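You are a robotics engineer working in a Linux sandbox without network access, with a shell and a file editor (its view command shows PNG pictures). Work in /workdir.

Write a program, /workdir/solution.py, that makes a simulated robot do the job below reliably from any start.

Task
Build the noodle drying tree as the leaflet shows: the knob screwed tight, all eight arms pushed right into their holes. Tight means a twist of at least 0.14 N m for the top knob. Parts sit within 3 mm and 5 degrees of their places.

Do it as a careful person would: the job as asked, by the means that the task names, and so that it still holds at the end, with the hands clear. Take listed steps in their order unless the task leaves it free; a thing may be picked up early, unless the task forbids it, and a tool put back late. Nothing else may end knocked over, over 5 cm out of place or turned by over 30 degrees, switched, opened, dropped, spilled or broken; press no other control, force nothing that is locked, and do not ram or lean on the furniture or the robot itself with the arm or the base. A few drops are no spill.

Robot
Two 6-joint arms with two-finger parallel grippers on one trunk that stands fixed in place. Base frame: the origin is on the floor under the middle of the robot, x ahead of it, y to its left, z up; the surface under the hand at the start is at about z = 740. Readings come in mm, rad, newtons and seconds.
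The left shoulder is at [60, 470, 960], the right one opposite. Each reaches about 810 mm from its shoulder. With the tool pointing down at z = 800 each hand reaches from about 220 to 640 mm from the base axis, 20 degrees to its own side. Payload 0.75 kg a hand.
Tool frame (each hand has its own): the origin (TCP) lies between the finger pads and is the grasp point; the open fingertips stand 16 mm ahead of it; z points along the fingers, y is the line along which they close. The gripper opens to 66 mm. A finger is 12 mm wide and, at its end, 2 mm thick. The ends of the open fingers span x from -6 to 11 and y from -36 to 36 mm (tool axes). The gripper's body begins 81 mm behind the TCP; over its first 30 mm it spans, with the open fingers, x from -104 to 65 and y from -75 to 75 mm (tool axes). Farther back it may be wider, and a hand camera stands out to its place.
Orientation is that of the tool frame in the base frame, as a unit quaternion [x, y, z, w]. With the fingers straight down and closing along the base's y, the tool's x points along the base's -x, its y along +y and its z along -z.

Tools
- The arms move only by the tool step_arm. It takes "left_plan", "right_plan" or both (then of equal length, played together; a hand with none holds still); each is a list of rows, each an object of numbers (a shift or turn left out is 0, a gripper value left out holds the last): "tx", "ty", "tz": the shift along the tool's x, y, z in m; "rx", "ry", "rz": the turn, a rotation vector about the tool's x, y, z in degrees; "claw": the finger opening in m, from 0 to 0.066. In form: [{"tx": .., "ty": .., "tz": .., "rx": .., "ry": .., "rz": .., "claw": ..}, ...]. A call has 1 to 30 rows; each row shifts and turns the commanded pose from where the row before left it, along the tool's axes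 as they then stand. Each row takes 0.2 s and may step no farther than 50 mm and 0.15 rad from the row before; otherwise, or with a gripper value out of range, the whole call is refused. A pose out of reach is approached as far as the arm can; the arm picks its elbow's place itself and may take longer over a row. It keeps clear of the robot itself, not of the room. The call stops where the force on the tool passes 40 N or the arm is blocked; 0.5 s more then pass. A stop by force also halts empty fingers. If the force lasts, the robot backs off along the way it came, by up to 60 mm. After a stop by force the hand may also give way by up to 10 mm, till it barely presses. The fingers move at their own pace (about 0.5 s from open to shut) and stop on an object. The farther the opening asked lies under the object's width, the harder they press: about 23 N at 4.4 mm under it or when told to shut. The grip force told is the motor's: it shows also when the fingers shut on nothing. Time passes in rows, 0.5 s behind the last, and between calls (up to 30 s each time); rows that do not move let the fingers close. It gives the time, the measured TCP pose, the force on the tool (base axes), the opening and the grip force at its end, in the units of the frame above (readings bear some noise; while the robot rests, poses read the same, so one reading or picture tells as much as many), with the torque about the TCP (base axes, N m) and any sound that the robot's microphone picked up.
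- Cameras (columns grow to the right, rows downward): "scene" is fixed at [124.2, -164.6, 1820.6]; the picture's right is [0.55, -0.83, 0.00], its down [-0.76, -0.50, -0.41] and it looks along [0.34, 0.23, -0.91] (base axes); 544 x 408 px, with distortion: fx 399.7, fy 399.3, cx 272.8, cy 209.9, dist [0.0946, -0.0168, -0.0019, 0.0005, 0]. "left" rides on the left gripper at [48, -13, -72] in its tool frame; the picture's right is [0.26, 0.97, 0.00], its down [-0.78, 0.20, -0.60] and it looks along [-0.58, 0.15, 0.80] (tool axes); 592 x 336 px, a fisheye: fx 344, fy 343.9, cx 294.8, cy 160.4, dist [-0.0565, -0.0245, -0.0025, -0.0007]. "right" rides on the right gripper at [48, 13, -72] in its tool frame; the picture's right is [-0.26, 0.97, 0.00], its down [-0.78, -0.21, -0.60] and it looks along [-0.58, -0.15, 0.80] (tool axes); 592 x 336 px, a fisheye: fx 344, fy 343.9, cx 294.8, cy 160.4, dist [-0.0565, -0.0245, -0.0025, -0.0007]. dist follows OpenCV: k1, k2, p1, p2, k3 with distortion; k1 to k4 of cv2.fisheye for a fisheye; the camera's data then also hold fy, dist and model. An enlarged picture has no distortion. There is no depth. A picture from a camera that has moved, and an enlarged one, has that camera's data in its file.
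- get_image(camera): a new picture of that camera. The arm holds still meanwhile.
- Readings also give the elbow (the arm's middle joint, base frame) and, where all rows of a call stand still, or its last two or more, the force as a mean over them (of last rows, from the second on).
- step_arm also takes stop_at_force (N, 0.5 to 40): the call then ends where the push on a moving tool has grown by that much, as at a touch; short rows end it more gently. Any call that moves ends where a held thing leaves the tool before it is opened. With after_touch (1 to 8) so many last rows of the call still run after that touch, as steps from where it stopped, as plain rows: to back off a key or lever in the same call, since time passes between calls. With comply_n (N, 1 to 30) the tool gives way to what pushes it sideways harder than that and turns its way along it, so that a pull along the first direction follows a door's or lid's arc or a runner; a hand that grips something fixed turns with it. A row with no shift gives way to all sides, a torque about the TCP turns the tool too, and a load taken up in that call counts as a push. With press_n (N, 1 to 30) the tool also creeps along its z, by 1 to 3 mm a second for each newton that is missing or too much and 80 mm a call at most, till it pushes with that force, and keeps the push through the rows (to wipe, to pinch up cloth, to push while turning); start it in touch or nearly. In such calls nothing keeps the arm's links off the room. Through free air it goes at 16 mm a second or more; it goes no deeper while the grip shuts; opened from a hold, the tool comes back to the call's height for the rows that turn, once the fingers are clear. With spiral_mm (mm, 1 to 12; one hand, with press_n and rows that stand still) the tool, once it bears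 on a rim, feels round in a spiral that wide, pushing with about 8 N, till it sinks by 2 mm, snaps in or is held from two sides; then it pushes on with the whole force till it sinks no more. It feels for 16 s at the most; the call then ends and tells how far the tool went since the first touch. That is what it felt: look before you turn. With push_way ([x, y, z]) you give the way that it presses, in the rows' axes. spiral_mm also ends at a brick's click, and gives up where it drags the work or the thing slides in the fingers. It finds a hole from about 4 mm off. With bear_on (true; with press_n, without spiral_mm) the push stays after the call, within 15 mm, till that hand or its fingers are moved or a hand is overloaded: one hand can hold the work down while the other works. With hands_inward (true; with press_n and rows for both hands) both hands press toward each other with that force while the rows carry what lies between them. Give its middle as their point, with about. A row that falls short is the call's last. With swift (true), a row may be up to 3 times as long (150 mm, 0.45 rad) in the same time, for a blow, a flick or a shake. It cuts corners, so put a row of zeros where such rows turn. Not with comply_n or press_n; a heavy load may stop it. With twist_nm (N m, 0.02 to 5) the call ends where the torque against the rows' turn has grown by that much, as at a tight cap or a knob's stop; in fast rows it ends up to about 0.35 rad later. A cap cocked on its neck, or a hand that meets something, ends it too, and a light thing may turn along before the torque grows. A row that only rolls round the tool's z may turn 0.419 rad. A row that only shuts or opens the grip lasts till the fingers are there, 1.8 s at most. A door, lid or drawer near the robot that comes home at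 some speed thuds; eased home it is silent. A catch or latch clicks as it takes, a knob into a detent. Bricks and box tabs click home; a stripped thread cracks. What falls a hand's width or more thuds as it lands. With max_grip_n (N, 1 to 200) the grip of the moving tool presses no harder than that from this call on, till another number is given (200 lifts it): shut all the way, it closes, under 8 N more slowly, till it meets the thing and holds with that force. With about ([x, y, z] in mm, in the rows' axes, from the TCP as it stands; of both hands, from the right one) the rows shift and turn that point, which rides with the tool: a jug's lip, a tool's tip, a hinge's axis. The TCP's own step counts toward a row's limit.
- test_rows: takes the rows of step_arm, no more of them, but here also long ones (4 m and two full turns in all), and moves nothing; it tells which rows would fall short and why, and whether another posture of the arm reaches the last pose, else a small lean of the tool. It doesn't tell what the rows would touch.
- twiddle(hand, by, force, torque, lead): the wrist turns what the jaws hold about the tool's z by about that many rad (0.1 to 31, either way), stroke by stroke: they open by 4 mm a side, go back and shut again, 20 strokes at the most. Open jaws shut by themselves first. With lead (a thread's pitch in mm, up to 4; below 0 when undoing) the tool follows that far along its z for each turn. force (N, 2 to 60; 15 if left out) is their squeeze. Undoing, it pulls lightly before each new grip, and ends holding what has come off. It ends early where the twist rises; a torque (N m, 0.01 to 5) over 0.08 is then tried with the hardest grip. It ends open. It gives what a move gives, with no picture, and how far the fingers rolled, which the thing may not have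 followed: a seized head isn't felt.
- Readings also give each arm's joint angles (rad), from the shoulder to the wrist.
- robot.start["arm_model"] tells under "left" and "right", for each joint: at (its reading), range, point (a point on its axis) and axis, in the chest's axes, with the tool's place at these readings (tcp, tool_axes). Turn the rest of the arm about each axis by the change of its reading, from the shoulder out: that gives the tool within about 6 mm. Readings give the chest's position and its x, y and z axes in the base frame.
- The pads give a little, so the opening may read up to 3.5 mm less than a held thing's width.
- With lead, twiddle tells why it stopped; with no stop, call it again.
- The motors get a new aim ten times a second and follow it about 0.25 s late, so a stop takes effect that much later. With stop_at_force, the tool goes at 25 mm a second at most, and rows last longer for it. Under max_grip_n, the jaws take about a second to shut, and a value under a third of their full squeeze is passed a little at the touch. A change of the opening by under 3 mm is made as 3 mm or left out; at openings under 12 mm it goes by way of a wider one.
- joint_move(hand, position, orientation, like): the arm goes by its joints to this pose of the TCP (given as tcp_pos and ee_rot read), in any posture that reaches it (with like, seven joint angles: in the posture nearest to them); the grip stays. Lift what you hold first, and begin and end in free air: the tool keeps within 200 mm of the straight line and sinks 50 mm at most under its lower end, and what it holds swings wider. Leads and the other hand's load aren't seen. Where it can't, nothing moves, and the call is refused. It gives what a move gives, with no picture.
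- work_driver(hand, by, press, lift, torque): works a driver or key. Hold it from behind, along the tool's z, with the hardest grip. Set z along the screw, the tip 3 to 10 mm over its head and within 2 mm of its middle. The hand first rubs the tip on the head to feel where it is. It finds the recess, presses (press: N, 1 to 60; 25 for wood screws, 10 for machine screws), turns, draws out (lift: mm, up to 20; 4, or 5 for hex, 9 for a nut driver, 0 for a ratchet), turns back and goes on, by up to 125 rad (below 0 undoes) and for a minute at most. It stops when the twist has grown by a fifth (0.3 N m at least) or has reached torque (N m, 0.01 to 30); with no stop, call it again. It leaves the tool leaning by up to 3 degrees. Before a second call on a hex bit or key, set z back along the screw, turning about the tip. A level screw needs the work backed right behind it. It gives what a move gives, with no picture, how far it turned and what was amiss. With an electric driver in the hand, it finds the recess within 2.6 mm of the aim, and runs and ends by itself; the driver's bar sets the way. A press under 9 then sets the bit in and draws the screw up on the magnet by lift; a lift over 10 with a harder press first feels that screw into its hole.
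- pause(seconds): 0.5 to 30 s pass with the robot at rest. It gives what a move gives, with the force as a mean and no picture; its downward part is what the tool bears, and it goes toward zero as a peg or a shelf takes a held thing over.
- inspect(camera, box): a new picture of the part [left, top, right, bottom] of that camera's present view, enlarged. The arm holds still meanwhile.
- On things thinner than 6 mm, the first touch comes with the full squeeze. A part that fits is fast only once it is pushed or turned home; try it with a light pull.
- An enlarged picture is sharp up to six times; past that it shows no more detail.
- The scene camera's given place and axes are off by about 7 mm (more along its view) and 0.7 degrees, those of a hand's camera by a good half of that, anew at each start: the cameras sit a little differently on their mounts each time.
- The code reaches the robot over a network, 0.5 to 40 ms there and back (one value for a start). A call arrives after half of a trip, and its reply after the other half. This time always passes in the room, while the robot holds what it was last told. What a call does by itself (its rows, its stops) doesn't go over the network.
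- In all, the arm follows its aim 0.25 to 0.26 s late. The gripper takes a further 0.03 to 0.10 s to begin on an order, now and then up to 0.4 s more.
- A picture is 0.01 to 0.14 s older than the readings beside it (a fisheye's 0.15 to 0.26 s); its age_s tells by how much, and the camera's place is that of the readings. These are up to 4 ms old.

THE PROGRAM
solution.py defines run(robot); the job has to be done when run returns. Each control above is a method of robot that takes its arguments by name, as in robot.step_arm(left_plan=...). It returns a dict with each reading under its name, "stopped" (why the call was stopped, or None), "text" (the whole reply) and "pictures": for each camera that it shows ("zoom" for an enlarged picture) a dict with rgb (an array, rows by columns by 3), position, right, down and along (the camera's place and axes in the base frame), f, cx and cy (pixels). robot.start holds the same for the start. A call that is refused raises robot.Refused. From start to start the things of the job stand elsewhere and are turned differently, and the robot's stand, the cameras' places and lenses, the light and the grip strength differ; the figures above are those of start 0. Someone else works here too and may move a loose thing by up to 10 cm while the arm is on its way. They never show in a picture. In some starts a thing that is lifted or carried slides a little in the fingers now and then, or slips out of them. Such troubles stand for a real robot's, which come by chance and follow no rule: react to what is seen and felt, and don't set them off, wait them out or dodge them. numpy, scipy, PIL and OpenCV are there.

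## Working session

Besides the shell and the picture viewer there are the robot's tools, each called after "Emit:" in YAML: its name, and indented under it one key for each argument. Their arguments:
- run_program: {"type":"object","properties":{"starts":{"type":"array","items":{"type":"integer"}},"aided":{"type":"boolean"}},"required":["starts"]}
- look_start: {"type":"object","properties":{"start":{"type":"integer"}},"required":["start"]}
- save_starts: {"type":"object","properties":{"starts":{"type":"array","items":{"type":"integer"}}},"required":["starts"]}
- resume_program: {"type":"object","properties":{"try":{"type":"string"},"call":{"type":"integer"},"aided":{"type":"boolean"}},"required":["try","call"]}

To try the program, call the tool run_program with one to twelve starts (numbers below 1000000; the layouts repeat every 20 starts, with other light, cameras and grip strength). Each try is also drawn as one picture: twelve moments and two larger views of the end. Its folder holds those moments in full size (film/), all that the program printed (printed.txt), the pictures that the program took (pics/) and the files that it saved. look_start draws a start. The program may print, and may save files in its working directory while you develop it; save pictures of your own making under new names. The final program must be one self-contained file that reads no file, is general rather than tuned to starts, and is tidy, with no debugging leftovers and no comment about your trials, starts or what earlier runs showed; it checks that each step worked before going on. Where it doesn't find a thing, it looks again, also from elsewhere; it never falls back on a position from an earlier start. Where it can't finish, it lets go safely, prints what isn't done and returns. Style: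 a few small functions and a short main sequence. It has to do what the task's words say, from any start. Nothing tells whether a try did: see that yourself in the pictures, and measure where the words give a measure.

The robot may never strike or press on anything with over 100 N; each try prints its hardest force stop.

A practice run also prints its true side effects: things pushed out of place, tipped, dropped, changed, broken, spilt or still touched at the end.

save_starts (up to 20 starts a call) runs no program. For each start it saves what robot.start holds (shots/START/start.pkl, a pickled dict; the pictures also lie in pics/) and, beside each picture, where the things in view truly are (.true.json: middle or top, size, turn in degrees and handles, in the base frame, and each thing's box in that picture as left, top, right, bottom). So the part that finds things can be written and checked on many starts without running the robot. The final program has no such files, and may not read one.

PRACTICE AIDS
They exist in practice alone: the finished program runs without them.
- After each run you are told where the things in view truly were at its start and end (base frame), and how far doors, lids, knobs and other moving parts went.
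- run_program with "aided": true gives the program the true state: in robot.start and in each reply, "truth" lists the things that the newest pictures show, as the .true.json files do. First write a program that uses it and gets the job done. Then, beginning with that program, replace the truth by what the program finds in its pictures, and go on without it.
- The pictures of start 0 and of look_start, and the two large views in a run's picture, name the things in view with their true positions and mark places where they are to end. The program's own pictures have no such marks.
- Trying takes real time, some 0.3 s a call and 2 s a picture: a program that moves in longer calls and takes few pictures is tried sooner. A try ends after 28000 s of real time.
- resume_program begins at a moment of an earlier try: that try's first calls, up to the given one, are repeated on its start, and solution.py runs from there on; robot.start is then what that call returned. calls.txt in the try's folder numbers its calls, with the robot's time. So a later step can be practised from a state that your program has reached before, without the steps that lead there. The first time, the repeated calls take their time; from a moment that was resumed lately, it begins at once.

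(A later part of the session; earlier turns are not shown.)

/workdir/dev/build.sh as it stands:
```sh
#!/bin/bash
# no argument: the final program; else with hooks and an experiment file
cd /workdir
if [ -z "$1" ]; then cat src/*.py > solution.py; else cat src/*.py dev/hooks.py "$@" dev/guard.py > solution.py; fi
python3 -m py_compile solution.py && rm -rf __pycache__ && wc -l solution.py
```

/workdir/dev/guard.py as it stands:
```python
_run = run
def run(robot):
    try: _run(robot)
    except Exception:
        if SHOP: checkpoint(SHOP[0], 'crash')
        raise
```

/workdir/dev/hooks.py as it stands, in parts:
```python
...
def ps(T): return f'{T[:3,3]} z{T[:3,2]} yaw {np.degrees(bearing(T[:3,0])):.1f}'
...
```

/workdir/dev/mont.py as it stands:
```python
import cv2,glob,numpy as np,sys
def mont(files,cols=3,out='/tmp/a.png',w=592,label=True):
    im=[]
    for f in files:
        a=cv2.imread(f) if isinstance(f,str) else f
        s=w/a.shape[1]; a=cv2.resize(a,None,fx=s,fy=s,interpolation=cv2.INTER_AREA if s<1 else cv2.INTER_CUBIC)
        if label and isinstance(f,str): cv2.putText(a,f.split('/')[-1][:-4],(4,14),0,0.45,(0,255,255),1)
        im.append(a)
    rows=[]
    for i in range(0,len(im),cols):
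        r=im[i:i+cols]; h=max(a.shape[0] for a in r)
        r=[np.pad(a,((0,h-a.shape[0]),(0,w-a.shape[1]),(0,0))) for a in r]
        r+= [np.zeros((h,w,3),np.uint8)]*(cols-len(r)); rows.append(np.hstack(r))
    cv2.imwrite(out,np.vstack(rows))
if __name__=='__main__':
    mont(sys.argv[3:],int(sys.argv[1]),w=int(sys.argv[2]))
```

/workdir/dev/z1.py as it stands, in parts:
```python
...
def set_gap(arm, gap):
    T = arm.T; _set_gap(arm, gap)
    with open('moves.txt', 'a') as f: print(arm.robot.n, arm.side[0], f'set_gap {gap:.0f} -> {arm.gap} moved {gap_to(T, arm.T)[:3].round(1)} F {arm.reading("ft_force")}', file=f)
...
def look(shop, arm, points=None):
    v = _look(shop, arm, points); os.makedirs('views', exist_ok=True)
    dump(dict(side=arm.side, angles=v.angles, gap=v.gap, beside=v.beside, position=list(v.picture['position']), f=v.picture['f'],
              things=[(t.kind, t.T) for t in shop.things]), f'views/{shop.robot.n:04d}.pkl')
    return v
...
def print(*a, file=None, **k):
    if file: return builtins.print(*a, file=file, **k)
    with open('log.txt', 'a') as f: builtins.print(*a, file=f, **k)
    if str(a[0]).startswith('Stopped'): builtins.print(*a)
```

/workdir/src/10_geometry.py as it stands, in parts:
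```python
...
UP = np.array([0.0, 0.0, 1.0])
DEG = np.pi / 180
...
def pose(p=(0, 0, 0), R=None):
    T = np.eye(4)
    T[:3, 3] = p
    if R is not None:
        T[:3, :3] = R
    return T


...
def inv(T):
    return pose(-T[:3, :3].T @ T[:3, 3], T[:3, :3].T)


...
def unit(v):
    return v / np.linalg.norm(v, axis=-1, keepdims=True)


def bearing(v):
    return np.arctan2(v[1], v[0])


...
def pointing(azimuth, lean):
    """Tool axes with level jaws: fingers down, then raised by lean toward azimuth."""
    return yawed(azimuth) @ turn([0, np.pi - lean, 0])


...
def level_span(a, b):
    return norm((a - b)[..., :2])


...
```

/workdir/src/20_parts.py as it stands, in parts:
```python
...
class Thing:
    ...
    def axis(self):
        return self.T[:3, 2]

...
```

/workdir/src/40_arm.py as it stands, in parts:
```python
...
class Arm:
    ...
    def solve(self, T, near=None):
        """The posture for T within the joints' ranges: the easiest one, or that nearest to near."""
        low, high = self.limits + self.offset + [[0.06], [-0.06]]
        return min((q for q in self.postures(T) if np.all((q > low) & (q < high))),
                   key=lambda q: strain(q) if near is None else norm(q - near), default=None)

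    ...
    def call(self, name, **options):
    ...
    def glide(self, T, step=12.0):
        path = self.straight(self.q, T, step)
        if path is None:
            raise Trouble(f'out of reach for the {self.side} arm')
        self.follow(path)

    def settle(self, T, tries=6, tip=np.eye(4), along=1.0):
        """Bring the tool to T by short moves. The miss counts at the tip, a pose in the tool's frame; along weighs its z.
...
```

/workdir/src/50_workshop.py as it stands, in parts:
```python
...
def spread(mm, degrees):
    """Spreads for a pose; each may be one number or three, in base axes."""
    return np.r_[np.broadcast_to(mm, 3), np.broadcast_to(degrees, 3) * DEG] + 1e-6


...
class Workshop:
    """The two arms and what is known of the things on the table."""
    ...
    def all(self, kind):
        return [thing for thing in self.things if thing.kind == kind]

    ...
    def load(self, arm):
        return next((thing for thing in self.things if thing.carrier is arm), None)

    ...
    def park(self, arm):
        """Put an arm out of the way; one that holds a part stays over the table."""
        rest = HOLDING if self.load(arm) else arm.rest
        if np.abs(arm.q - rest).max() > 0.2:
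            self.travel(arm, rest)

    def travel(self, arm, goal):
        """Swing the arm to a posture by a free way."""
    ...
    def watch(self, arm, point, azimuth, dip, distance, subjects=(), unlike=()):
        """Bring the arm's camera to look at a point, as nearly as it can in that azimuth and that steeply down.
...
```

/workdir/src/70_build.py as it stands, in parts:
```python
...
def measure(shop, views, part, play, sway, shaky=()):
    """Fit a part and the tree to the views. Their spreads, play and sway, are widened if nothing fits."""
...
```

Emit:
resume_program:
  try: "043_start0"
  call: 1041
  aided: true

```text
start 0: the program ran to its end; ended at 1993 s after 71 calls; force stops 1, the hardest at 40 N; side effects: none; picture: runs/045_start0/film.png
truly, at the start (base frame, mm): weighted tree base middle [566.0, 54.0, 756.0], turned -13.0 degrees; square post middle [538.0, 475.0, 765.0], turned -90.0 degrees; long sleeve middle [599.0, 385.0, 798.0], turned 36.0 degrees; dark hub middle [385.0, 378.0, 757.0], turned -66.0 degrees; short sleeve middle [701.0, 406.0, 755.0], turned 93.0 degrees; red hub middle [394.0, 221.0, 758.0], turned 139.0 degrees; thick washer middle [524.0, 355.0, 752.0], turned -26.0 degrees; dowel arm middle [544.0, -85.0, 762.0], turned 1.0 degrees; dowel arm middle [544.0, -120.0, 762.0], turned 1.0 degrees; dowel arm middle [545.0, -155.0, 762.0], turned 1.0 degrees; dowel arm middle [545.0, -190.0, 762.0], turned 1.0 degrees; dowel arm middle [545.0, -225.0, 762.0], turned 1.0 degrees; dowel arm middle [546.0, -260.0, 762.0], turned 1.0 degrees; dowel arm middle [546.0, -295.0, 762.0], turned 1.0 degrees; dowel arm middle [546.0, -330.0, 762.0], turned 1.0 degrees; top knob middle [505.0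, 283.0, 762.0], turned -111.0 degrees
truly, at the end (base frame, mm): weighted tree base middle [426.0, 92.0, 756.0], turned -11.0 degrees; long sleeve middle [427.0, 92.0, 822.0], turned 93.0 degrees; dark hub middle [428.0, 93.0, 884.0], turned 169.0 degrees; short sleeve middle [428.0, 92.0, 916.0], turned -71.0 degrees; red hub middle [428.0, 92.0, 948.0], turned -101.0 degrees; thick washer middle [429.0, 92.0, 965.0], turned -125.0 degrees; dowel arm middle [508.0, 75.0, 881.0], turned -13.0 degrees; dowel arm middle [446.0, 172.0, 881.0], turned 77.0 degrees; dowel arm middle [415.0, 12.0, 881.0], turned 81.0 degrees; dowel arm middle [346.0, 110.0, 881.0], turned -13.0 degrees; dowel arm middle [545.0, -224.0, 762.0], turned 1.0 degrees; dowel arm middle [546.0, -259.0, 762.0], turned 0.0 degrees; dowel arm middle [546.0, -294.0, 762.0], turned 1.0 degrees; dowel arm middle [547.0, -329.0, 762.0], turned 1.0 degrees; top knob middle [429.0, 92.0, 984.0], turned -135.0 degrees; hub board middle [535.0, 360.0, 751.0], turned -90.0 degrees
 [878.0, 890.0], 76.0), (90.2, 878.0, [867.0, 890.0], 77.0), (83.7, 882.0, [873.0, 891.0], -15.0)]
push 0 None [447.32 182.76 887.84] [405.71   4.99 885.12] FL [ 4.3  4.1 -1.7] FR [ -8.4 -11.3   2.4] gaps 7.9 7.9 snd None hub [430.  93. 885.] [(81.5, 880.0, [868.0, 891.0], -15.0), (82.0, 885.0, [879.0, 890.0], 77.0), (89.3, 880.0, [870.0, 890.0], 77.0), (84.4, 883.0, [875.0, 891.0], -14.0)]
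push 1 None [448.3  181.04 888.04] [408.62  10.84 889.55] FL [ 2.2  8.4 -2.7] FR [-14.9 -17.4   5.7] gaps 7.9 7.9 snd None hub [431.  91. 885.] [(81.7, 879.0, [867.0, 891.0], -15.0), (82.0, 885.0, [879.0, 891.0], 77.0), (81.0, 885.0, [879.0, 891.0], 77.0), (83.7, 884.0, [877.0, 891.0], -15.0)]
push 2 None [450.   179.24 887.93] [411.62  14.   889.53] FL [ 0.1 12.7 -0.4] FR [-12.7 -20.6   5. ] gaps 7.9 7.9 snd None hub [433.  91. 885.] [(81.7, 877.0, [864.0, 891.0], -15.0), (81.0, 884.0, [878.0, 890.0], 76.0), (82.0, 885.0, [879.0, 891.0], 77.0), (84.4, 886.0, [880.0, 891.0], -14.0)]
push 3 None [448.88 174.15 887.5 ] [413.69  20.09 890.49] FL [ 1.2 12.  -1.1] FR [-13.8 -20.7   5.7] gaps 7.9 7.9 snd None hub [433.  94. 885.] [(81.5, 877.0, [864.0, 891.0], -15.0), (81.3, 884.0, [877.0, 890.0], 76.0), (81.8, 886.0, [879.0, 893.0], 78.0), (83.2, 886.0, [880.0, 891.0], -14.0)]
push 4 None [449.68 172.56 887.1 ] [416.56  23.67 890.76] FL [ 2.2 17.  -1.8] FR [-17.9 -27.7   8.2] gaps 7.9 7.9 snd None hub [435.  95. 885.] [(81.3, 876.0, [862.0, 890.0], -14.0), (81.0, 883.0, [876.0, 890.0], 77.0), (81.6, 888.0, [880.0, 896.0], 78.0), (83.2, 887.0, [881.0, 893.0], -13.0)]
push 5 stopped in row 4 (right hand): the force on the tool passed its limit at 40 N (the readings are from after the stop); the commanded pose is now the measured one [449.88 173.06 887.1 ] [417.26  25.44 890.34] FL [-5.   3.   1.6] FR [1.  0.5 0.4] gaps 7.9 7.9 snd None hub [435.  95. 885.] [(82.2, 876.0, [862.0, 890.0], -14.0), (82.0, 883.0, [876.0, 890.0], 77.0), (80.6, 888.0, [880.0, 897.0], 78.0), (83.2, 887.0, [881.0, 893.0], -13.0)]
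opened FL [1.1 0.8 0.5] FR [1.3 0.5 0.9] gaps 24.8 25.0 snd None hub [430.  96. 884.] [(81.8, 880.0, [870.0, 891.0], -13.0), (81.6, 878.0, [867.0, 890.0], 79.0), (81.0, 888.0, [879.0, 897.0], 81.0), (83.0, 882.0, [874.0, 891.0], -13.0)]
away FL [-9.4 -0.5  4.6] FR [  9.    7.4 -10.3] gaps 24.8 25.0 snd None hub [428.  93. 884.] [(82.0, 881.0, [871.0, 891.0], -13.0), (81.0, 881.0, [872.0, 890.0], 77.0), (82.0, 881.0, [872.0, 890.0], 81.0), (83.7, 881.0, [871.0, 890.0], -13.0)]
```

```bash
cd /workdir
cat > dev/creep.py <<'EOF'
import sys, json, glob, os, numpy as np
run = sys.argv[1]; first = int(sys.argv[2]) if len(sys.argv) > 2 else 0
calls = [int(l.split()[0]) for l in open(f'/workdir/runs/{run}/calls.txt') if l.split()[-1] in ('inspect', 'get_image')]
files = sorted((f for f in glob.glob(f'/workdir/runs/{run}/pics/*.true.json') if not os.path.basename(f).startswith('000')), key=lambda f: int(os.path.basename(f).split('_')[0]))
last = None
for n, f in zip(calls[-len(files):], files):
    T = json.load(open(f)); T = T if isinstance(T, list) else T.get('things', T)
    g = {t['name']: t for t in T}
    hubs = {k: np.array(g[k]['centre']) for k in ('dark hub', 'red hub') if k in g}
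    if n < first or not hubs: continue
    out = []
    for t in T:
        c = np.array(t['centre'])
        if t['name'] == 'dowel arm' and 860 < c[2] < 975:
            k = 'dark hub' if c[2] < 915 else 'red hub'
            if k in hubs:
                d = c - hubs[k]; out.append((k[0], round(np.degrees(np.arctan2(d[1], d[0])) / 15) * 15, np.hypot(*d[:2])))
    b = g.get('weighted tree base')
    s = ' '.join(f'{k}{a}:{r:.0f}' for k, a, r in sorted(out))
    print(n, {k[0]: v[:2].astype(int).tolist() for k, v in hubs.items()}, b and b['centre'][:2], s)
EOF
ls runs/043_start0/pics | tail -6; python3 dev/creep.py 043_start0 713 | head -120
```

```text
978_zoom.json
978_zoom.png
986_zoom.json
986_zoom.png
991_zoom.json
991_zoom.png
```

```bash
cd /workdir; ls runs/043_start0/pics | grep -c true; ls runs/043_start0/pics | wc -l; cat runs/043_start0/pics/991_zoom.json | cut -c1-600; grep -n "inspect\|get_image" runs/043_start0/calls.txt | tail -3; ls runs/043_start0/dbg | grep "^09[01]"
```

```text
0
474
{"position": [421.5, -180.7, 859.0], "right": [0.2913, 0.9386, 0.185], "down": [0.3759, -0.2902, 0.8801], "along": [0.8797, -0.1869, -0.4373], "f": 832.9, "cx": 246.1, "cy": 523.2, "age_s": 0.179}
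1601:1601 3016.8 s inspect
1605:1605 3022.8 s inspect
1609:1609 3039.1 s inspect
0902_0_height_seen.jpg
0916_0_is_seated.jpg
```

```bash
cd /workdir; D=runs/043_start0/dbg; ls $D | sed -n '/^089/,/^092/p'; python3 dev/mont.py 2 640 $D/089*sight.jpg $D/0902_0_height_seen.jpg $D/0916_0_is_seated.jpg
```

```text
0890_0_sight.jpg
0890_1_sight.jpg
0890_2_sight.jpg
0899_0_height_seen.jpg
0902_0_height_seen.jpg
0916_0_is_seated.jpg
0923_0_locate.jpg
```

View /tmp/a.png

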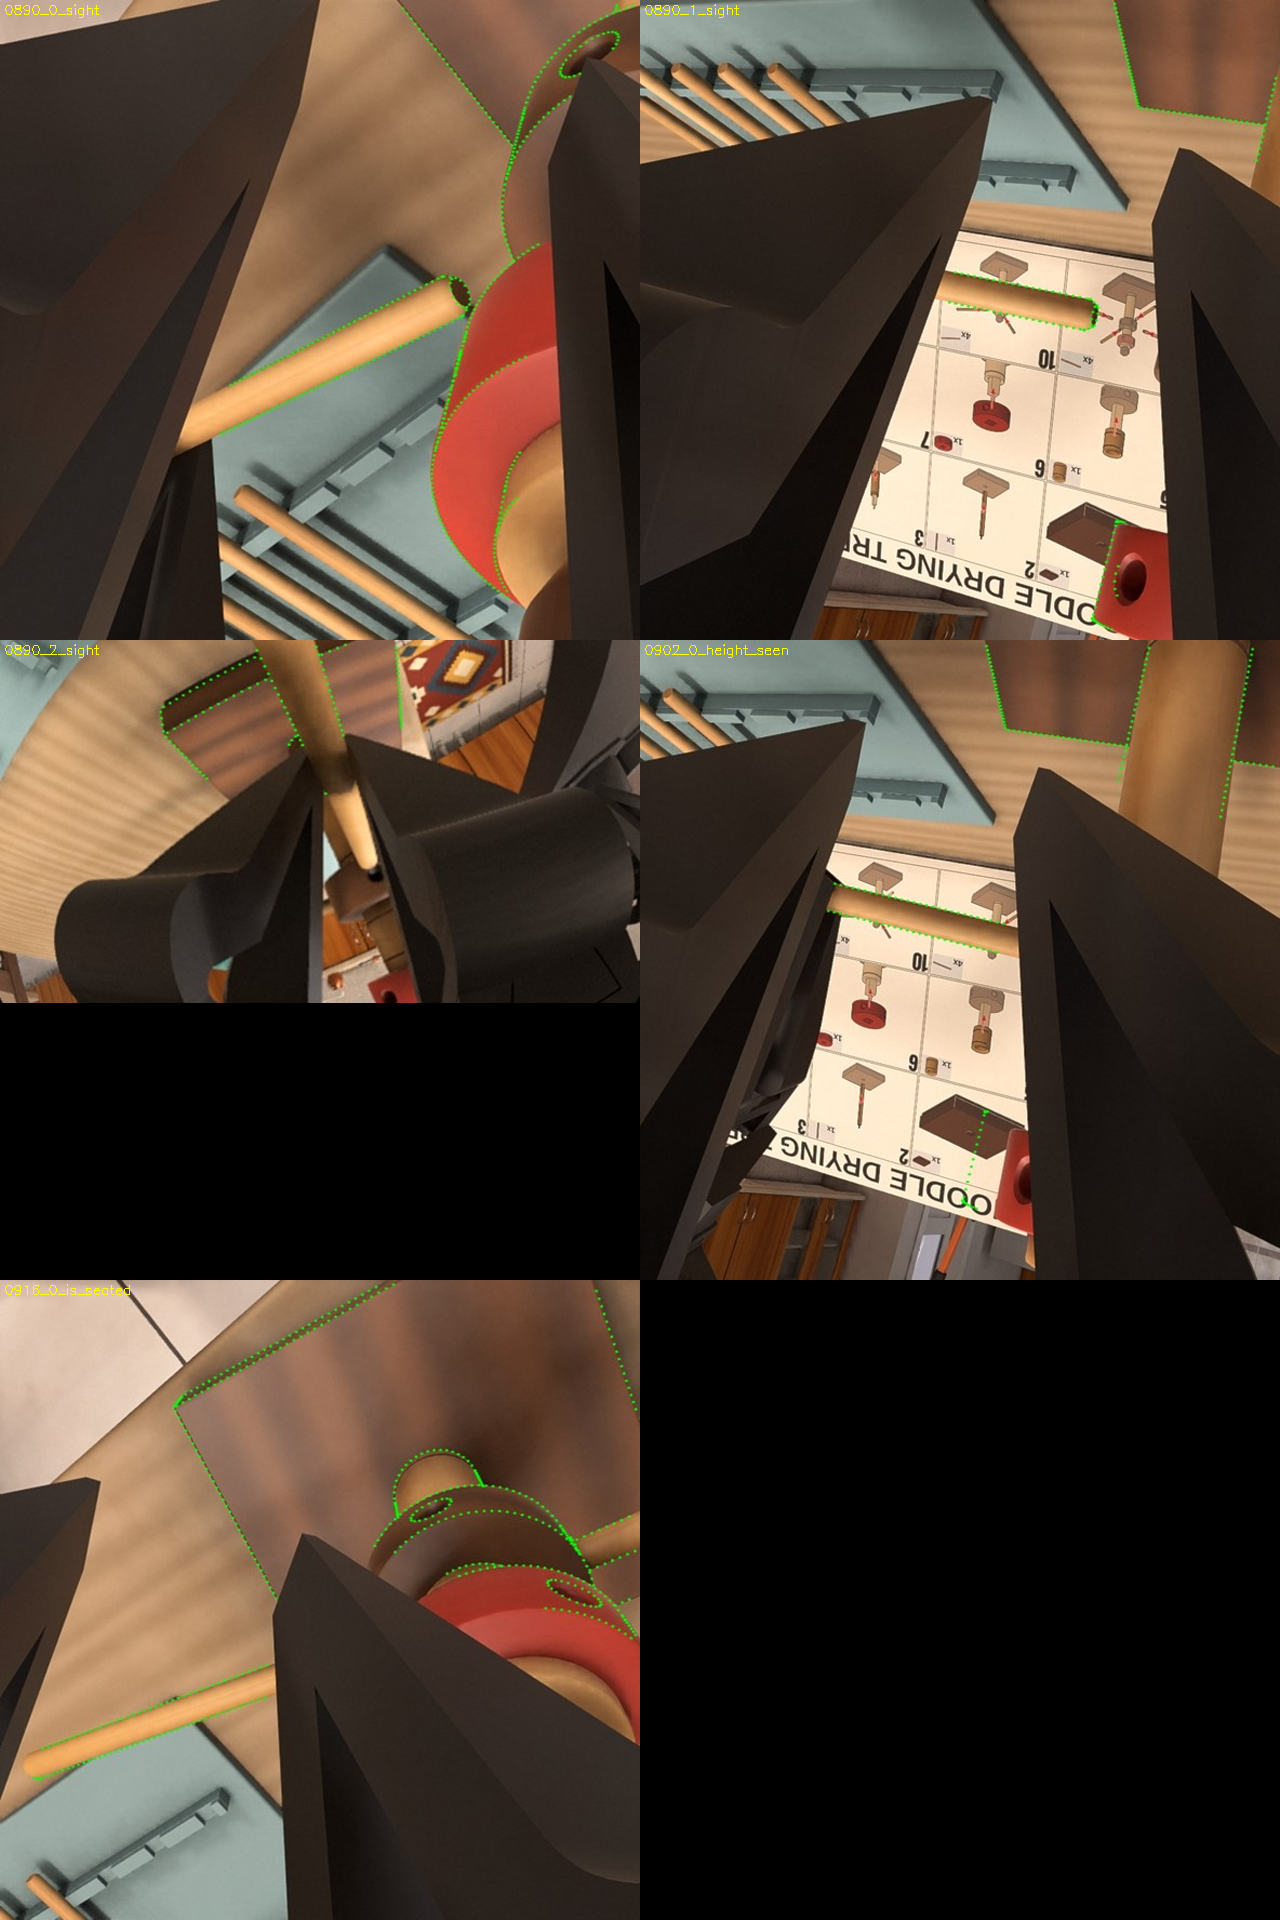

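```bash
cd /workdir; cat > dev/e2.py <<'EOF'

RESUME = ('043_start0', 13)
def tr(shop, tag):
    T = shop.robot.get_image(camera='scene').get('truth', [])
    g = {t['name']: t for t in T}
    hub = np.array(g['dark hub']['centre']) if 'dark hub' in g else np.zeros(3)
    builtins.print(tag, 'hub', hub, g.get('dark hub', {}).get('tilt'), g.get('dark hub', {}).get('yaw'), 'knob', g.get('top knob', {}).get('centre'),
                   [(round(float(level_span(np.array(t['centre']), hub)), 1), t['centre'][2]) for t in T if t['name'] == 'dowel arm' and t['centre'][2] > 800])
def run(robot):
    shop = Workshop(robot)
    tr(shop, 'start')
    ds = [t for t in shop.all('dowel') if t.carrier]
    for arm in shop.left, shop.right:
        shop.park(arm); arm.set_gap(66)
    for arm in shop.right, shop.left:
        d = max(ds, key=lambda t: arm.sign * t.axis[1])
        views = []
        for az, dip in (0, 70), (40, 30):
            shop.watch(arm, d.at, az, dip, 280, shop.things, views)
            views.append(shop.look(arm, np.vstack([d.corners, shop['dark hub'].corners])))
        for k in range(3):
            measure(shop, views, d, spread(4, 3), spread([3, 3, 0], [0, 0, 1]), views[1:])
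            builtins.print(arm.side, ps(d.T), 'rel hub', (inv(shop['dark hub'].T) @ d.T)[:3, 3])
        out = unit(d.axis * [1, 1, 0]); end = d.at + 70 * d.axis
        arm.set_gap(0)
        # side of the closed fingers, camera toward the hub
        R = pointing(bearing(-out), 20 * DEG)
        T = pose(end, R) @ pose([-12, 0, -3]) if R[:, 0] @ out < 0 else pose(end, R) @ pose([5, 0, -3])
        builtins.print('x along out', R[:, 0] @ out)
        shop.travel(arm, arm.solve(pose(25 * out + 50 * UP) @ T))
        arm.glide(pose(25 * out) @ T); arm.glide(pose(9 * out) @ T, 3); arm.settle(pose(7 * out) @ T)
        for s in np.arange(6, -17 if arm is shop.right else -13, -2):
            arm.glide(pose(s * out) @ T, 0.5)
            tr(shop, f'push {s} got {(arm.T[:3, 3] - T[:3, 3]) @ out:.1f}')
        shop.look(arm)
        for s in np.arange(s + 3, 7, 3):
            arm.glide(pose(s * out) @ T, 0.5)
            tr(shop, f'back {s} got {(arm.T[:3, 3] - T[:3, 3]) @ out:.1f}')
        arm.glide(pose(20 * out + 50 * UP) @ T); shop.park(arm)
EOF
dev/build.sh dev/z1.py dev/e2.py
```

```text
2042 solution.py
```

Emit:
resume_program:
  try: "043_start0"
  call: 1041
  aided: true

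```text
start 0: the program ran to its end; ended at 2099 s after 120 calls; force stops 0; side effects: none; picture: runs/046_start0/film.png
truly, at the start (base frame, mm): weighted tree base middle [566.0, 54.0, 756.0], turned -13.0 degrees; square post middle [538.0, 475.0, 765.0], turned -90.0 degrees; long sleeve middle [599.0, 385.0, 798.0], turned 36.0 degrees; dark hub middle [385.0, 378.0, 757.0], turned -66.0 degrees; short sleeve middle [701.0, 406.0, 755.0], turned 93.0 degrees; red hub middle [394.0, 221.0, 758.0], turned 139.0 degrees; thick washer middle [524.0, 355.0, 752.0], turned -26.0 degrees; dowel arm middle [544.0, -85.0, 762.0], turned 1.0 degrees; dowel arm middle [544.0, -120.0, 762.0], turned 1.0 degrees; dowel arm middle [545.0, -155.0, 762.0], turned 1.0 degrees; dowel arm middle [545.0, -190.0, 762.0], turned 1.0 degrees; dowel arm middle [545.0, -225.0, 762.0], turned 1.0 degrees; dowel arm middle [546.0, -260.0, 762.0], turned 1.0 degrees; dowel arm middle [546.0, -295.0, 762.0], turned 1.0 degrees; dowel arm middle [546.0, -330.0, 762.0], turned 1.0 degrees; top knob middle [505.0, 283.0, 762.0], turned -111.0 degrees
truly, at the end (base frame, mm): weighted tree base middle [428.0, 100.0, 756.0], turned -11.0 degrees; long sleeve middle [427.0, 101.0, 822.0], turned 93.0 degrees; dark hub middle [427.0, 99.0, 884.0], turned 169.0 degrees; short sleeve middle [427.0, 100.0, 916.0], turned -69.0 degrees; red hub middle [427.0, 100.0, 948.0], turned -101.0 degrees; thick washer middle [427.0, 99.0, 965.0], turned -125.0 degrees; dowel arm middle [508.0, 81.0, 881.0], turned -14.0 degrees; dowel arm middle [444.0, 179.0, 881.0], turned 78.0 degrees; dowel arm middle [407.0, 3.0, 768.0], turned 73.0 degrees; dowel arm middle [343.0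, 114.0, 880.0], turned -9.0 degrees; dowel arm middle [545.0, -224.0, 762.0], turned 1.0 degrees; dowel arm middle [546.0, -259.0, 762.0], turned 0.0 degrees; dowel arm middle [546.0, -294.0, 762.0], turned 1.0 degrees; dowel arm middle [547.0, -329.0, 762.0], turned 1.0 degrees; top knob middle [427.0, 99.0, 984.0], turned -135.0 degrees
881.0), (82.7, 881.0)]
back 2 got -1.4 hub [428. 102. 884.] 0 167.0 knob [428.0, 104.0, 984.0] [(81.3, 881.0), (86.9, 879.0), (81.7, 881.0), (83.4, 881.0)]
back 5 got 0.5 hub [428. 102. 884.] 0 167.0 knob [428.0, 104.0, 984.0] [(81.3, 881.0), (86.9, 879.0), (81.7, 881.0), (83.4, 881.0)]
left [442.2  184.03 882.57] z[ 0.19  0.98 -0.02] yaw -15.6 rel hub [-82.17  -1.47  -1.43]
left [441.79 183.63 883.63] z[ 0.19  0.98 -0.02] yaw -14.7 rel hub [-81.6   -1.91  -0.37]
left [441.78 184.86 884.43] z[ 0.19  0.98 -0.01] yaw -14.0 rel hub [-82.78  -2.21   0.43]
x along out 0.9396926207859083
push 6 got 6.4 hub [428. 102. 884.] 0 167.0 knob [428.0, 104.0, 984.0] [(81.3, 881.0), (86.9, 879.0), (81.7, 881.0), (83.4, 881.0)]
push 4 got 5.1 hub [428. 102. 884.] 0 167.0 knob [428.0, 103.0, 984.0] [(81.7, 881.0), (85.9, 880.0), (85.6, 880.0), (83.2, 881.0)]
push 2 got 2.1 hub [428. 101. 884.] 0 167.0 knob [428.0, 101.0, 984.0] [(81.5, 881.0), (82.8, 881.0), (83.7, 881.0)]
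push 0 got 0.6 hub [428. 101. 884.] 0 167.0 knob [428.0, 101.0, 984.0] [(81.5, 881.0), (81.8, 881.0), (84.5, 881.0)]
push -2 got -0.8 hub [427. 100. 884.] 0 167.0 knob [427.0, 100.0, 984.0] [(82.5, 881.0), (81.8, 882.0), (84.7, 880.0)]
push -4 got -2.7 hub [427.  98. 884.] 1 167.0 knob [427.0, 97.0, 984.0] [(82.5, 881.0), (81.8, 883.0), (85.7, 880.0)]
push -6 got -5.0 hub [427.  97. 884.] 2 168.0 knob [426.0, 95.0, 984.0] [(82.5, 881.0), (81.6, 885.0), (85.5, 881.0)]
push -8 got -6.1 hub [427.  96. 884.] 2 169.0 knob [426.0, 93.0, 984.0] [(82.2, 881.0), (81.8, 885.0), (86.3, 881.0)]
push -10 got -6.2 hub [427.  96. 885.] 1 169.0 knob [426.0, 92.0, 984.0] [(82.2, 882.0), (81.6, 884.0), (86.1, 881.0)]
push -12 got -7.3 hub [426.  95. 884.] 3 169.0 knob [425.0, 91.0, 984.0] [(83.2, 881.0), (81.0, 886.0), (85.2, 881.0)]
back -9 got -5.9 hub [427.  96. 884.] 2 169.0 knob [426.0, 93.0, 984.0] [(82.0, 881.0), (81.6, 884.0), (86.3, 880.0)]
back -6 got -5.2 hub [427.  97. 884.] 1 169.0 knob [426.0, 94.0, 984.0] [(82.2, 881.0), (80.6, 885.0), (85.2, 880.0)]
back -3 got -3.1 hub [427.  99. 884.] 0 169.0 knob [427.0, 98.0, 984.0] [(83.2, 881.0), (80.6, 885.0), (85.2, 880.0)]
back 0 got 0.8 hub [427.  99. 884.] 0 169.0 knob [427.0, 99.0, 984.0] [(83.0, 881.0), (81.8, 881.0), (85.3, 880.0)]
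back 3 got 3.2 hub [427.  99. 884.] 0 169.0 knob [427.0, 99.0, 984.0] [(83.0, 881.0), (81.8, 881.0), (85.3, 880.0)]
back 6 got 6.0 hub [427.  99. 884.] 0 169.0 knob [427.0, 99.0, 984.0] [(83.0, 881.0), (81.8, 881.0), (85.3, 880.0)]
```

```bash
cd /workdir; cat runs/046_start0/printed.txt | cut -c1-200
```

```text
start hub [427.  92. 884.] 0 165.0 knob [428.0, 92.0, 984.0] [(81.7, 881.0), (84.9, 880.0), (89.2, 878.0), (82.3, 881.0)]
right [399.58  16.27 882.68] z[-0.33 -0.95  0.  ] yaw 161.2 rel hub [80.95 -3.09 -1.32]
right [400.53  17.91 880.28] z[-0.32 -0.95 -0.06] yaw 149.1 rel hub [79.14 -2.97 -3.72]
right [401.03  18.75 879.03] z[-0.31 -0.95 -0.1 ] yaw 141.9 rel hub [78.2  -2.77 -4.97]
x along out 0.9396926207859082
push 6 got 7.4 hub [426.  97. 885.] 1 167.0 knob [427.0, 100.0, 984.0] [(82.5, 882.0), (85.1, 881.0), (88.1, 880.0), (82.2, 881.0)]
push 4 got 6.3 hub [427.  98. 885.] 1 168.0 knob [427.0, 102.0, 984.0] [(81.3, 883.0), (84.9, 881.0), (87.4, 881.0), (83.2, 881.0)]
push 2 got 4.6 hub [427.  99. 885.] 1 168.0 knob [428.0, 104.0, 985.0] [(82.2, 883.0), (84.9, 881.0), (87.1, 881.0), (82.2, 881.0)]
push 0 got 4.0 hub [427.  99. 885.] 1 168.0 knob [429.0, 105.0, 985.0] [(82.0, 883.0), (85.9, 882.0), (86.6, 881.0), (82.0, 881.0)]
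push -2 got 2.9 hub [428. 100. 885.] 1 169.0 knob [429.0, 106.0, 985.0] [(82.0, 883.0), (84.7, 882.0), (86.6, 881.0), (82.8, 881.0)]
push -4 got 1.0 hub [429. 101. 885.] 0 169.0 knob [431.0, 108.0, 985.0] [(81.8, 883.0), (85.7, 882.0), (86.6, 881.0), (82.8, 882.0)]
push -6 got 0.1 hub [430. 101. 885.] 1 169.0 knob [432.0, 108.0, 986.0] [(81.8, 883.0), (85.5, 882.0), (85.4, 881.0), (82.8, 882.0)]
push -8 got -1.4 hub [430. 101. 885.] 1 169.0 knob [433.0, 108.0, 986.0] [(81.8, 883.0), (85.5, 882.0), (84.2, 882.0), (82.8, 882.0)]
push -10 got -6.3 hub [431. 105. 885.] 0 168.0 knob [434.0, 112.0, 986.0] [(80.8, 883.0), (85.7, 881.0), (83.4, 883.0), (83.0, 882.0)]
push -12 got -7.0 hub [430. 106. 885.] 0 168.0 knob [432.0, 113.0, 986.0] [(82.0, 883.0), (85.7, 882.0), (83.4, 883.0), (83.0, 882.0)]
push -14 got -8.6 hub [430. 107. 885.] 0 168.0 knob [432.0, 114.0, 986.0] [(82.0, 883.0), (84.7, 882.0), (83.2, 883.0), (82.8, 882.0)]
push -16 got -9.4 hub [431. 107. 885.] 0 168.0 knob [433.0, 115.0, 986.0] [(82.0, 883.0), (85.7, 881.0), (82.2, 883.0), (83.0, 882.0)]
back -13 got -9.1 hub [430. 105. 885.] 0 169.0 knob [432.0, 110.0, 986.0] [(81.8, 882.0), (85.7, 880.0), (81.0, 883.0), (81.8, 881.0)]
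back -10 got -10.1 hub [429. 107. 885.] 2 168.0 knob [430.0, 113.0, 986.0] [(82.0, 883.0), (85.7, 879.0), (81.3, 884.0), (82.0, 880.0)]
back -7 got -8.8 hub [426. 107. 885.] 2 168.0 knob [425.0, 113.0, 986.0] [(82.0, 885.0), (86.1, 879.0), (81.3, 884.0), (82.2, 879.0)]
back -4 got -7.0 hub [426. 105. 884.] 2 167.0 knob [425.0, 110.0, 986.0] [(82.2, 884.0), (86.1, 880.0), (81.5, 883.0), (82.2, 879.0)]
back -1 got -4.2 hub [428. 102. 884.] 0 166.0 knob [428.0, 104.0, 985.0] [(81.7, 881.0), (85.4, 880.0), (81.0, 881.0), (82.7, 881.0)]
back 2 got -1.4 hub [428. 102. 884.] 0 167.0 knob [428.0, 104.0, 984.0] [(81.3, 881.0), (86.9, 879.0), (81.7, 881.0), (83.4, 881.0)]
back 5 got 0.5 hub [428. 102. 884.] 0 167.0 knob [428.0, 104.0, 984.0] [(81.3, 881.0), (86.9, 879.0), (81.7, 881.0), (83.4, 881.0)]
left [442.2  184.03 882.57] z[ 0.19  0.98 -0.02] yaw -15.6 rel hub [-82.17  -1.47  -1.43]
left [441.79 183.63 883.63] z[ 0.19  0.98 -0.02] yaw -14.7 rel hub [-81.6   -1.91  -0.37]
left [441.78 184.86 884.43] z[ 0.19  0.98 -0.01] yaw -14.0 rel hub [-82.78  -2.21   0.43]
x along out 0.9396926207859083
push 6 got 6.4 hub [428. 102. 884.] 0 167.0 knob [428.0, 104.0, 984.0] [(81.3, 881.0), (86.9, 879.0), (81.7, 881.0), (83.4, 881.0)]
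push 4 got 5.1 hub [428. 102. 884.] 0 167.0 knob [428.0, 103.0, 984.0] [(81.7, 881.0), (85.9, 880.0), (85.6, 880.0), (83.2, 881.0)]
push 2 got 2.1 hub [428. 101. 884.] 0 167.0 knob [428.0, 101.0, 984.0] [(81.5, 881.0), (82.8, 881.0), (83.7, 881.0)]
push 0 got 0.6 hub [428. 101. 884.] 0 167.0 knob [428.0, 101.0, 984.0] [(81.5, 881.0), (81.8, 881.0), (84.5, 881.0)]
push -2 got -0.8 hub [427. 100. 884.] 0 167.0 knob [427.0, 100.0, 984.0] [(82.5, 881.0), (81.8, 882.0), (84.7, 880.0)]
push -4 got -2.7 hub [427.  98. 884.] 1 167.0 knob [427.0, 97.0, 984.0] [(82.5, 881.0), (81.8, 883.0), (85.7, 880.0)]
push -6 got -5.0 hub [427.  97. 884.] 2 168.0 knob [426.0, 95.0, 984.0] [(82.5, 881.0), (81.6, 885.0), (85.5, 881.0)]
push -8 got -6.1 hub [427.  96. 884.] 2 169.0 knob [426.0, 93.0, 984.0] [(82.2, 881.0), (81.8, 885.0), (86.3, 881.0)]
push -10 got -6.2 hub [427.  96. 885.] 1 169.0 knob [426.0, 92.0, 984.0] [(82.2, 882.0), (81.6, 884.0), (86.1, 881.0)]
push -12 got -7.3 hub [426.  95. 884.] 3 169.0 knob [425.0, 91.0, 984.0] [(83.2, 881.0), (81.0, 886.0), (85.2, 881.0)]
back -9 got -5.9 hub [427.  96. 884.] 2 169.0 knob [426.0, 93.0, 984.0] [(82.0, 881.0), (81.6, 884.0), (86.3, 880.0)]
back -6 got -5.2 hub [427.  97. 884.] 1 169.0 knob [426.0, 94.0, 984.0] [(82.2, 881.0), (80.6, 885.0), (85.2, 880.0)]
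back -3 got -3.1 hub [427.  99. 884.] 0 169.0 knob [427.0, 98.0, 984.0] [(83.2, 881.0), (80.6, 885.0), (85.2, 880.0)]
back 0 got 0.8 hub [427.  99. 884.] 0 169.0 knob [427.0, 99.0, 984.0] [(83.0, 881.0), (81.8, 881.0), (85.3, 880.0)]
back 3 got 3.2 hub [427.  99. 884.] 0 169.0 knob [427.0, 99.0, 984.0] [(83.0, 881.0), (81.8, 881.0), (85.3, 880.0)]
back 6 got 6.0 hub [427.  99. 884.] 0 169.0 knob [427.0, 99.0, 984.0] [(83.0, 881.0), (81.8, 881.0), (85.3, 880.0)]
```

```bash
cd /workdir; ls runs/046_start0/pics | grep png | sort -n | tr '\n' ' '; tail -75 runs/046_start0/calls.txt | head -40 | tr '\n' ';'; grep -n " l " runs/046_start0/moves.txt | tail -24 | cut -c1-170
```

```text
1108_zoom.png 1109_scene.png 1118_zoom.png 1122_zoom.png 1135_scene.png 1137_scene.png 1139_scene.png 1141_scene.png 1143_scene.png 1145_scene.png 1147_scene.png 1149_scene.png 1151_scene.png 1153_scene.png 1155_scene.png 1157_scene.png 1159_right.png 1161_scene.png 1163_scene.png 1165_scene.png 1167_scene.png 1169_scene.png 1171_scene.png 1173_scene.png 1181_zoom.png 1185_zoom.png 1193_scene.png 1195_scene.png 1197_scene.png 1199_scene.png 1201_scene.png 1203_scene.png 1205_scene.png 1207_scene.png 1209_scene.png 1211_scene.png 1213_left.png 1215_scene.png 1217_scene.png 1219_scene.png 1221_scene.png 1223_scene.png 1225_scene.png 1087 1974.7 s step_arm;1088 1974.7 s get_image;1089 1980.0 s step_arm;1090 1980.0 s get_image;1091 1981.0 s pause;1092 1981.0 s get_image;1093 1985.7 s step_arm;1094 1985.7 s get_image;1095 1990.9 s step_arm;1096 1990.9 s get_image;1097 1995.4 s step_arm;1098 1995.4 s get_image;1099 1999.5 s step_arm;1100 1999.5 s get_image;1101 2003.7 s step_arm;1102 2003.7 s get_image;1103 2007.6 s step_arm;1104 2007.6 s get_image;1105 2011.7 s step_arm;1106 2011.7 s get_image;1107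 2013.8 s step_arm;1108 2014.6 s joint_move;1109 2021.2 s step_arm;1110 2022.3 s step_arm;1111 2023.1 s joint_move;1112 2028.7 s step_arm;1113 2029.7 s pause;1114 2029.7 s inspect;1115 2030.5 s joint_move;1116 2034.0 s step_arm;1117 2035.0 s pause;1118 2035.0 s inspect;1119 2039.1 s step_arm;1120 2039.8 s joint_move;1121 2042.1 s step_arm;1122 2044.3 s step_arm;1123 2046.6 s step_arm;1124 2048.1 s step_arm;1125 2050.6 s step_arm;1126 2050.6 s get_image;38:1116 l run>watch>travel len 156.9 miss [ 0.9 -0.2  0.8] 0.4 dq [ 0.15 -0.06 -0.17 -0.25 -0.13  0.32] F [13.8 -2.5  1.2] gap 65.5
39:1119 l set_gap 0 -> 0.0 moved [-0.3  0.2  0. ] F [ 7.7 -1.8  0.1]
40:1121 l run>run>travel len 91.4 miss [-0.8  0.5 -0.1] 0.3 dq [ 0.09 -0.07  0.06 -0.34  0.12  0.2 ] F [-11.9   4.9   0.4] gap 0.0
41:1122 l run>run>glide len 49.9 miss [ 1.4 -0.5  0.5] 0.2 dq [ 0.04  0.18 -0.43 -0.12  0.18  0.01] F [ 3.3 -0.5  5.8] gap 0.0
42:1123 l run>run>glide len 15.9 miss [-0.2 -0.1 -0.9] 0.2 dq [ 0.08  0.12 -0.04 -0.19  0.02  0.26] F [-10.9   4.9   1.3] gap 0.0
43:1124 l run>run>settle len 2.0 miss [ 0.2 -0.5  0.2] 0.5 dq [ 0.01 -0.08  0.12  0.17 -0.25 -0.5 ] F [ 1.4  0.4 -0.5] gap 0.0
44:1125 l run>run>glide len 0.7 miss [1.1 0.2 0.8] 0.4 dq [ 0.03  0.   -0.23 -0.29  0.04 -0.02] F [-8.3  3.5 -3.7] gap 0.0
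45:1127 l run>run>glide len 2.7 miss [ 0.8  1.  -0.1] 0.4 dq [-0.09 -0.05  0.06 -0.13 -0.2  -0.4 ] F [ 9.4 -2.6  1. ] gap 0.0
46:1129 l run>run>glide len 3.1 miss [ 0.9 -0.1  0.1] 0.2 dq [ 0.    0.01 -0.05 -0.05 -0.17 -0.01] F [-9.5  4.2  1.2] gap 0.0
47:1131 l run>run>glide len 2.3 miss [ 0.2  0.5 -0.3] 0.3 dq [ 0.06 -0.05  0.07 -0.32 -0.17  0.17] F [ 3.6 -0.6 -1. ] gap 0.0
48:1133 l run>run>glide len 2.6 miss [ 0.2  1.2 -0.2] 0.3 dq [-0.04 -0.   -0.03 -0.35  0.08  0.08] F [-13.    5.5  -0.4] gap 0.0
49:1135 l run>run>glide len 3.2 miss [ 0.7  1.2 -0.7] 0.4 dq [-0.07 -0.01  0.11 -0.22 -0.26 -0.2 ] F [-4.9  3.9  2.2] gap 0.0
50:1137 l run>run>glide len 3.4 miss [ 0.4  1.  -0.7] 0.3 dq [-0.04  0.05  0.03 -0.23 -0.09 -0.13] F [-7.3  4.1  0.2] gap 0.0
51:1139 l run>run>glide len 3.1 miss [1.9 1.5 0.9] 0.5 dq [-0.11 -0.07 -0.18 -0.43 -0.06  0.23] F [-8.6  4.6 -3.1] gap 0.0
52:1141 l run>run>glide len 4.3 miss [ 1.4  3.6 -1.9] 0.8 dq [-0.19  0.13  0.02 -0.81 -0.15  0.33] F [5.3 1.5 3.8] gap 0.0
53:1143 l run>run>glide len 6.2 miss [2.8 4.3 1.5] 1.0 dq [-0.31 -0.34  0.05 -0.86 -0.31  0.46] F [-1.2  2.7 -7.4] gap 0.0
54:1147 l run>run>glide len 3.3 miss [ 0.7  3.  -1. ] 0.5 dq [-0.23 -0.03  0.17 -0.42 -0.16  0.17] F [-1.8  1.4  2.3] gap 0.0
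55:1149 l run>run>glide len 1.0 miss [ 0.6  0.7 -0.1] 0.3 dq [-0.   -0.   -0.03 -0.27 -0.09  0.37] F [ 1.  -0.9 -5.3] gap 0.0
56:1151 l run>run>glide len 2.3 miss [-0.6 -0.   0.8] 0.3 dq [ 0.1  -0.28  0.25 -0.17 -0.2   0.4 ] F [ 9.9 -3.7 -1.6] gap 0.0
57:1153 l run>run>glide len 3.3 miss [1.1 0.6 0.6] 0.3 dq [-0.05 -0.09 -0.02 -0.17 -0.17  0.02] F [-8.1  1.5 -0.2] gap 0.0
58:1155 l run>run>glide len 2.5 miss [0.2 0.2 0.2] 0.2 dq [ 0.04 -0.08  0.05 -0.15 -0.12  0.18] F [ 9.1 -2.7  0.5] gap 0.0
59:1157 l run>run>glide len 2.8 miss [ 0.2  0.  -0.1] 0.2 dq [ 0.07  0.02 -0.05 -0.21 -0.03  0.17] F [ 8.  -3.5  0.6] gap 0.0
60:1159 l run>run>glide len 52.0 miss [-0.9  1.   0.3] 0.2 dq [-0.   -0.19  0.18 -0.25  0.05  0.13] F [-2.3 -0.8 -8.9] gap 0.0
61:1161 l run>park>travel len 417.1 miss [ 1.7  1.1 -1.1] 0.1 dq [ 0.05  0.53 -0.18  0.03 -0.21  0.  ] F [5.1 2.5 1.1] gap 0.0
```

```bash
cd /workdir; cat > dev/e3.py <<'EOF'

RESUME = ('043_start0', 13)
def tr(shop, tag):
    T = shop.robot.get_image(camera='scene').get('truth', [])
    g = {t['name']: t for t in T}
    hub = np.array(g['dark hub']['centre']) if 'dark hub' in g else np.zeros(3)
    builtins.print(f"{shop.left.readings['time_s']:.0f}", tag, 'hub', hub, g.get('dark hub', {}).get('tilt'), g.get('dark hub', {}).get('yaw'), 'knob', g.get('top knob', {}).get('centre'),
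                   [(round(float(level_span(np.array(t['centre']), hub)), 1), t['centre'][2], t['tilt']) for t in T if t['name'] == 'dowel arm' and t['centre'][2] > 800])
def run(robot):
    shop = Workshop(robot)
    tr(shop, 'start')
    ds = [t for t in shop.all('dowel') if t.carrier]
    for arm in shop.left, shop.right:
        shop.park(arm); arm.set_gap(66)
    arm = shop.left
    d = max(ds, key=lambda t: arm.sign * t.axis[1])
    out = unit(d.axis * [1, 1, 0]); end = shop['red hub'].at + 30 * out + 8 * UP
    arm.set_gap(0)
    R = pointing(bearing(-out), 25 * DEG)
    T = pose(end, R) @ pose([5, 0, -3])
    shop.travel(arm, arm.solve(pose(25 * out + 50 * UP) @ T))
    arm.glide(pose(25 * out) @ T); arm.glide(pose(9 * out) @ T, 3); arm.settle(pose(7 * out) @ T)
    def go(s, step):
        arm.glide(pose(s * out) @ T, step); tr(shop, f'to {s} got {(arm.T[:3, 3] - T[:3, 3]) @ out:.1f}')
    for s in 4, 1, -2, -5:
        go(s, 1)
    for k in range(2):
        arm.call('pause', seconds=20); tr(shop, 'waited')
    for k in range(3):
        go(5, 1); go(-5, 1)
    builtins.print('fast')
    for k in range(4):
        go(5, 12); go(-5, 12)
    builtins.print('far')
    for k in range(3):
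        go(5, 3); go(-14, 3)
    go(10, 3)
EOF
dev/build.sh dev/z1.py dev/e3.py
```

```text
2040 solution.py
```

Emit:
resume_program:
  try: "043_start0"
  call: 1041
  aided: true

```text
start 0: the program ran to its end; ended at 2002 s after 66 calls; force stops 0; side effects: none; picture: runs/047_start0/film.png
truly, at the start (base frame, mm): weighted tree base middle [566.0, 54.0, 756.0], turned -13.0 degrees; square post middle [538.0, 475.0, 765.0], turned -90.0 degrees; long sleeve middle [599.0, 385.0, 798.0], turned 36.0 degrees; dark hub middle [385.0, 378.0, 757.0], turned -66.0 degrees; short sleeve middle [701.0, 406.0, 755.0], turned 93.0 degrees; red hub middle [394.0, 221.0, 758.0], turned 139.0 degrees; thick washer middle [524.0, 355.0, 752.0], turned -26.0 degrees; dowel arm middle [544.0, -85.0, 762.0], turned 1.0 degrees; dowel arm middle [544.0, -120.0, 762.0], turned 1.0 degrees; dowel arm middle [545.0, -155.0, 762.0], turned 1.0 degrees; dowel arm middle [545.0, -190.0, 762.0], turned 1.0 degrees; dowel arm middle [545.0, -225.0, 762.0], turned 1.0 degrees; dowel arm middle [546.0, -260.0, 762.0], turned 1.0 degrees; dowel arm middle [546.0, -295.0, 762.0], turned 1.0 degrees; dowel arm middle [546.0, -330.0, 762.0], turned 1.0 degrees; top knob middle [505.0, 283.0, 762.0], turned -111.0 degrees
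truly, at the end (base frame, mm): weighted tree base middle [426.0, 92.0, 756.0], turned -11.0 degrees; long sleeve middle [425.0, 92.0, 822.0], turned 94.0 degrees; dark hub middle [426.0, 91.0, 884.0], turned 168.0 degrees; short sleeve middle [425.0, 91.0, 916.0], turned -71.0 degrees; red hub middle [425.0, 91.0, 948.0], turned -101.0 degrees; thick washer middle [425.0, 92.0, 965.0], turned -127.0 degrees; dowel arm middle [505.0, 72.0, 881.0], turned -14.0 degrees; dowel arm middle [444.0, 175.0, 880.0], turned 78.0 degrees; dowel arm middle [415.0, -11.0, 767.0], turned 66.0 degrees; dowel arm middle [346.0, 111.0, 881.0], turned -15.0 degrees; dowel arm middle [545.0, -224.0, 762.0], turned 1.0 degrees; dowel arm middle [546.0, -259.0, 762.0], turned 0.0 degrees; dowel arm middle [546.0, -294.0, 762.0], turned 1.0 degrees; dowel arm middle [547.0, -329.0, 762.0], turned 1.0 degrees; top knob middle [425.0, 91.0, 984.0], turned -135.0 degrees; hub board middle [535.0, 360.0, 751.0], turned -90.0 degrees
67.0 knob [426.0, 91.0, 984.0] [(81.5, 881.0, 36), (84.2, 880.0, 18), (90.5, 878.0, 19), (82.5, 881.0, 18)]
1975 to -5 got -3.8 hub [424.  88. 884.] 2 167.0 knob [423.0, 85.0, 984.0] [(82.2, 882.0, 38), (85.1, 883.0, 18), (89.3, 875.0, 19), (81.7, 881.0, 20)]
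fast
1977 to 5 got 4.5 hub [426.  92. 884.] 0 167.0 knob [426.0, 91.0, 984.0] [(81.5, 881.0, 36), (84.2, 880.0, 18), (89.6, 878.0, 19), (82.5, 881.0, 18)]
1978 to -5 got -3.5 hub [424.  89. 884.] 2 167.0 knob [423.0, 86.0, 984.0] [(82.5, 882.0, 38), (84.4, 883.0, 18), (89.3, 875.0, 19), (81.5, 881.0, 20)]
1979 to 5 got 3.7 hub [426.  92. 884.] 0 167.0 knob [426.0, 91.0, 984.0] [(81.5, 881.0, 36), (84.2, 880.0, 18), (89.6, 878.0, 19), (82.5, 881.0, 18)]
1981 to -5 got -4.1 hub [424.  88. 884.] 2 167.0 knob [423.0, 85.0, 984.0] [(82.2, 882.0, 38), (85.1, 883.0, 18), (89.3, 875.0, 19), (81.7, 881.0, 20)]
1982 to 5 got 4.6 hub [426.  92. 884.] 0 167.0 knob [426.0, 91.0, 984.0] [(81.5, 881.0, 36), (84.2, 880.0, 18), (89.6, 878.0, 19), (82.5, 881.0, 18)]
1983 to -5 got -3.5 hub [424.  89. 884.] 2 167.0 knob [423.0, 86.0, 984.0] [(82.5, 882.0, 38), (84.4, 883.0, 18), (89.3, 875.0, 19), (81.5, 881.0, 20)]
1985 to 5 got 4.7 hub [426.  92. 884.] 0 167.0 knob [426.0, 91.0, 984.0] [(81.5, 881.0, 36), (84.2, 880.0, 18), (89.6, 878.0, 19), (82.5, 881.0, 18)]
1986 to -5 got -3.4 hub [424.  89. 884.] 2 167.0 knob [423.0, 86.0, 984.0] [(82.5, 882.0, 38), (84.4, 883.0, 18), (89.3, 875.0, 19), (81.5, 881.0, 20)]
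far
1988 to 5 got 3.6 hub [426.  92. 884.] 0 167.0 knob [425.0, 91.0, 984.0] [(81.5, 881.0, 36), (84.2, 880.0, 18), (90.5, 878.0, 19), (82.5, 881.0, 18)]
1990 to -14 got -9.2 hub [421.  87. 885.] 3 167.0 knob [417.0, 83.0, 984.0] [(81.3, 884.0, 39), (85.1, 886.0, 20), (89.3, 874.0, 18), (82.7, 879.0, 21)]
1992 to 5 got 4.6 hub [426.  92. 884.] 0 167.0 knob [425.0, 91.0, 984.0] [(81.5, 881.0, 36), (84.2, 880.0, 18), (90.2, 877.0, 19), (82.5, 881.0, 18)]
1995 to -14 got -8.7 hub [422.  86. 885.] 3 167.0 knob [418.0, 81.0, 984.0] [(81.3, 884.0, 39), (85.1, 886.0, 19), (89.6, 873.0, 19), (82.7, 880.0, 21)]
1997 to 5 got 3.5 hub [426.  91. 884.] 0 167.0 knob [425.0, 91.0, 984.0] [(81.3, 881.0, 36), (86.1, 880.0, 18), (89.3, 877.0, 19), (82.7, 881.0, 18)]
1999 to -14 got -8.3 hub [422.  86. 885.] 3 168.0 knob [418.0, 82.0, 984.0] [(82.0, 883.0, 39), (86.1, 886.0, 19), (82.5, 880.0, 21)]
2002 to 10 got 10.1 hub [426.  91. 884.] 0 168.0 knob [425.0, 91.0, 984.0] [(81.3, 881.0, 36), (85.9, 880.0, 18), (82.5, 881.0, 18)]
```

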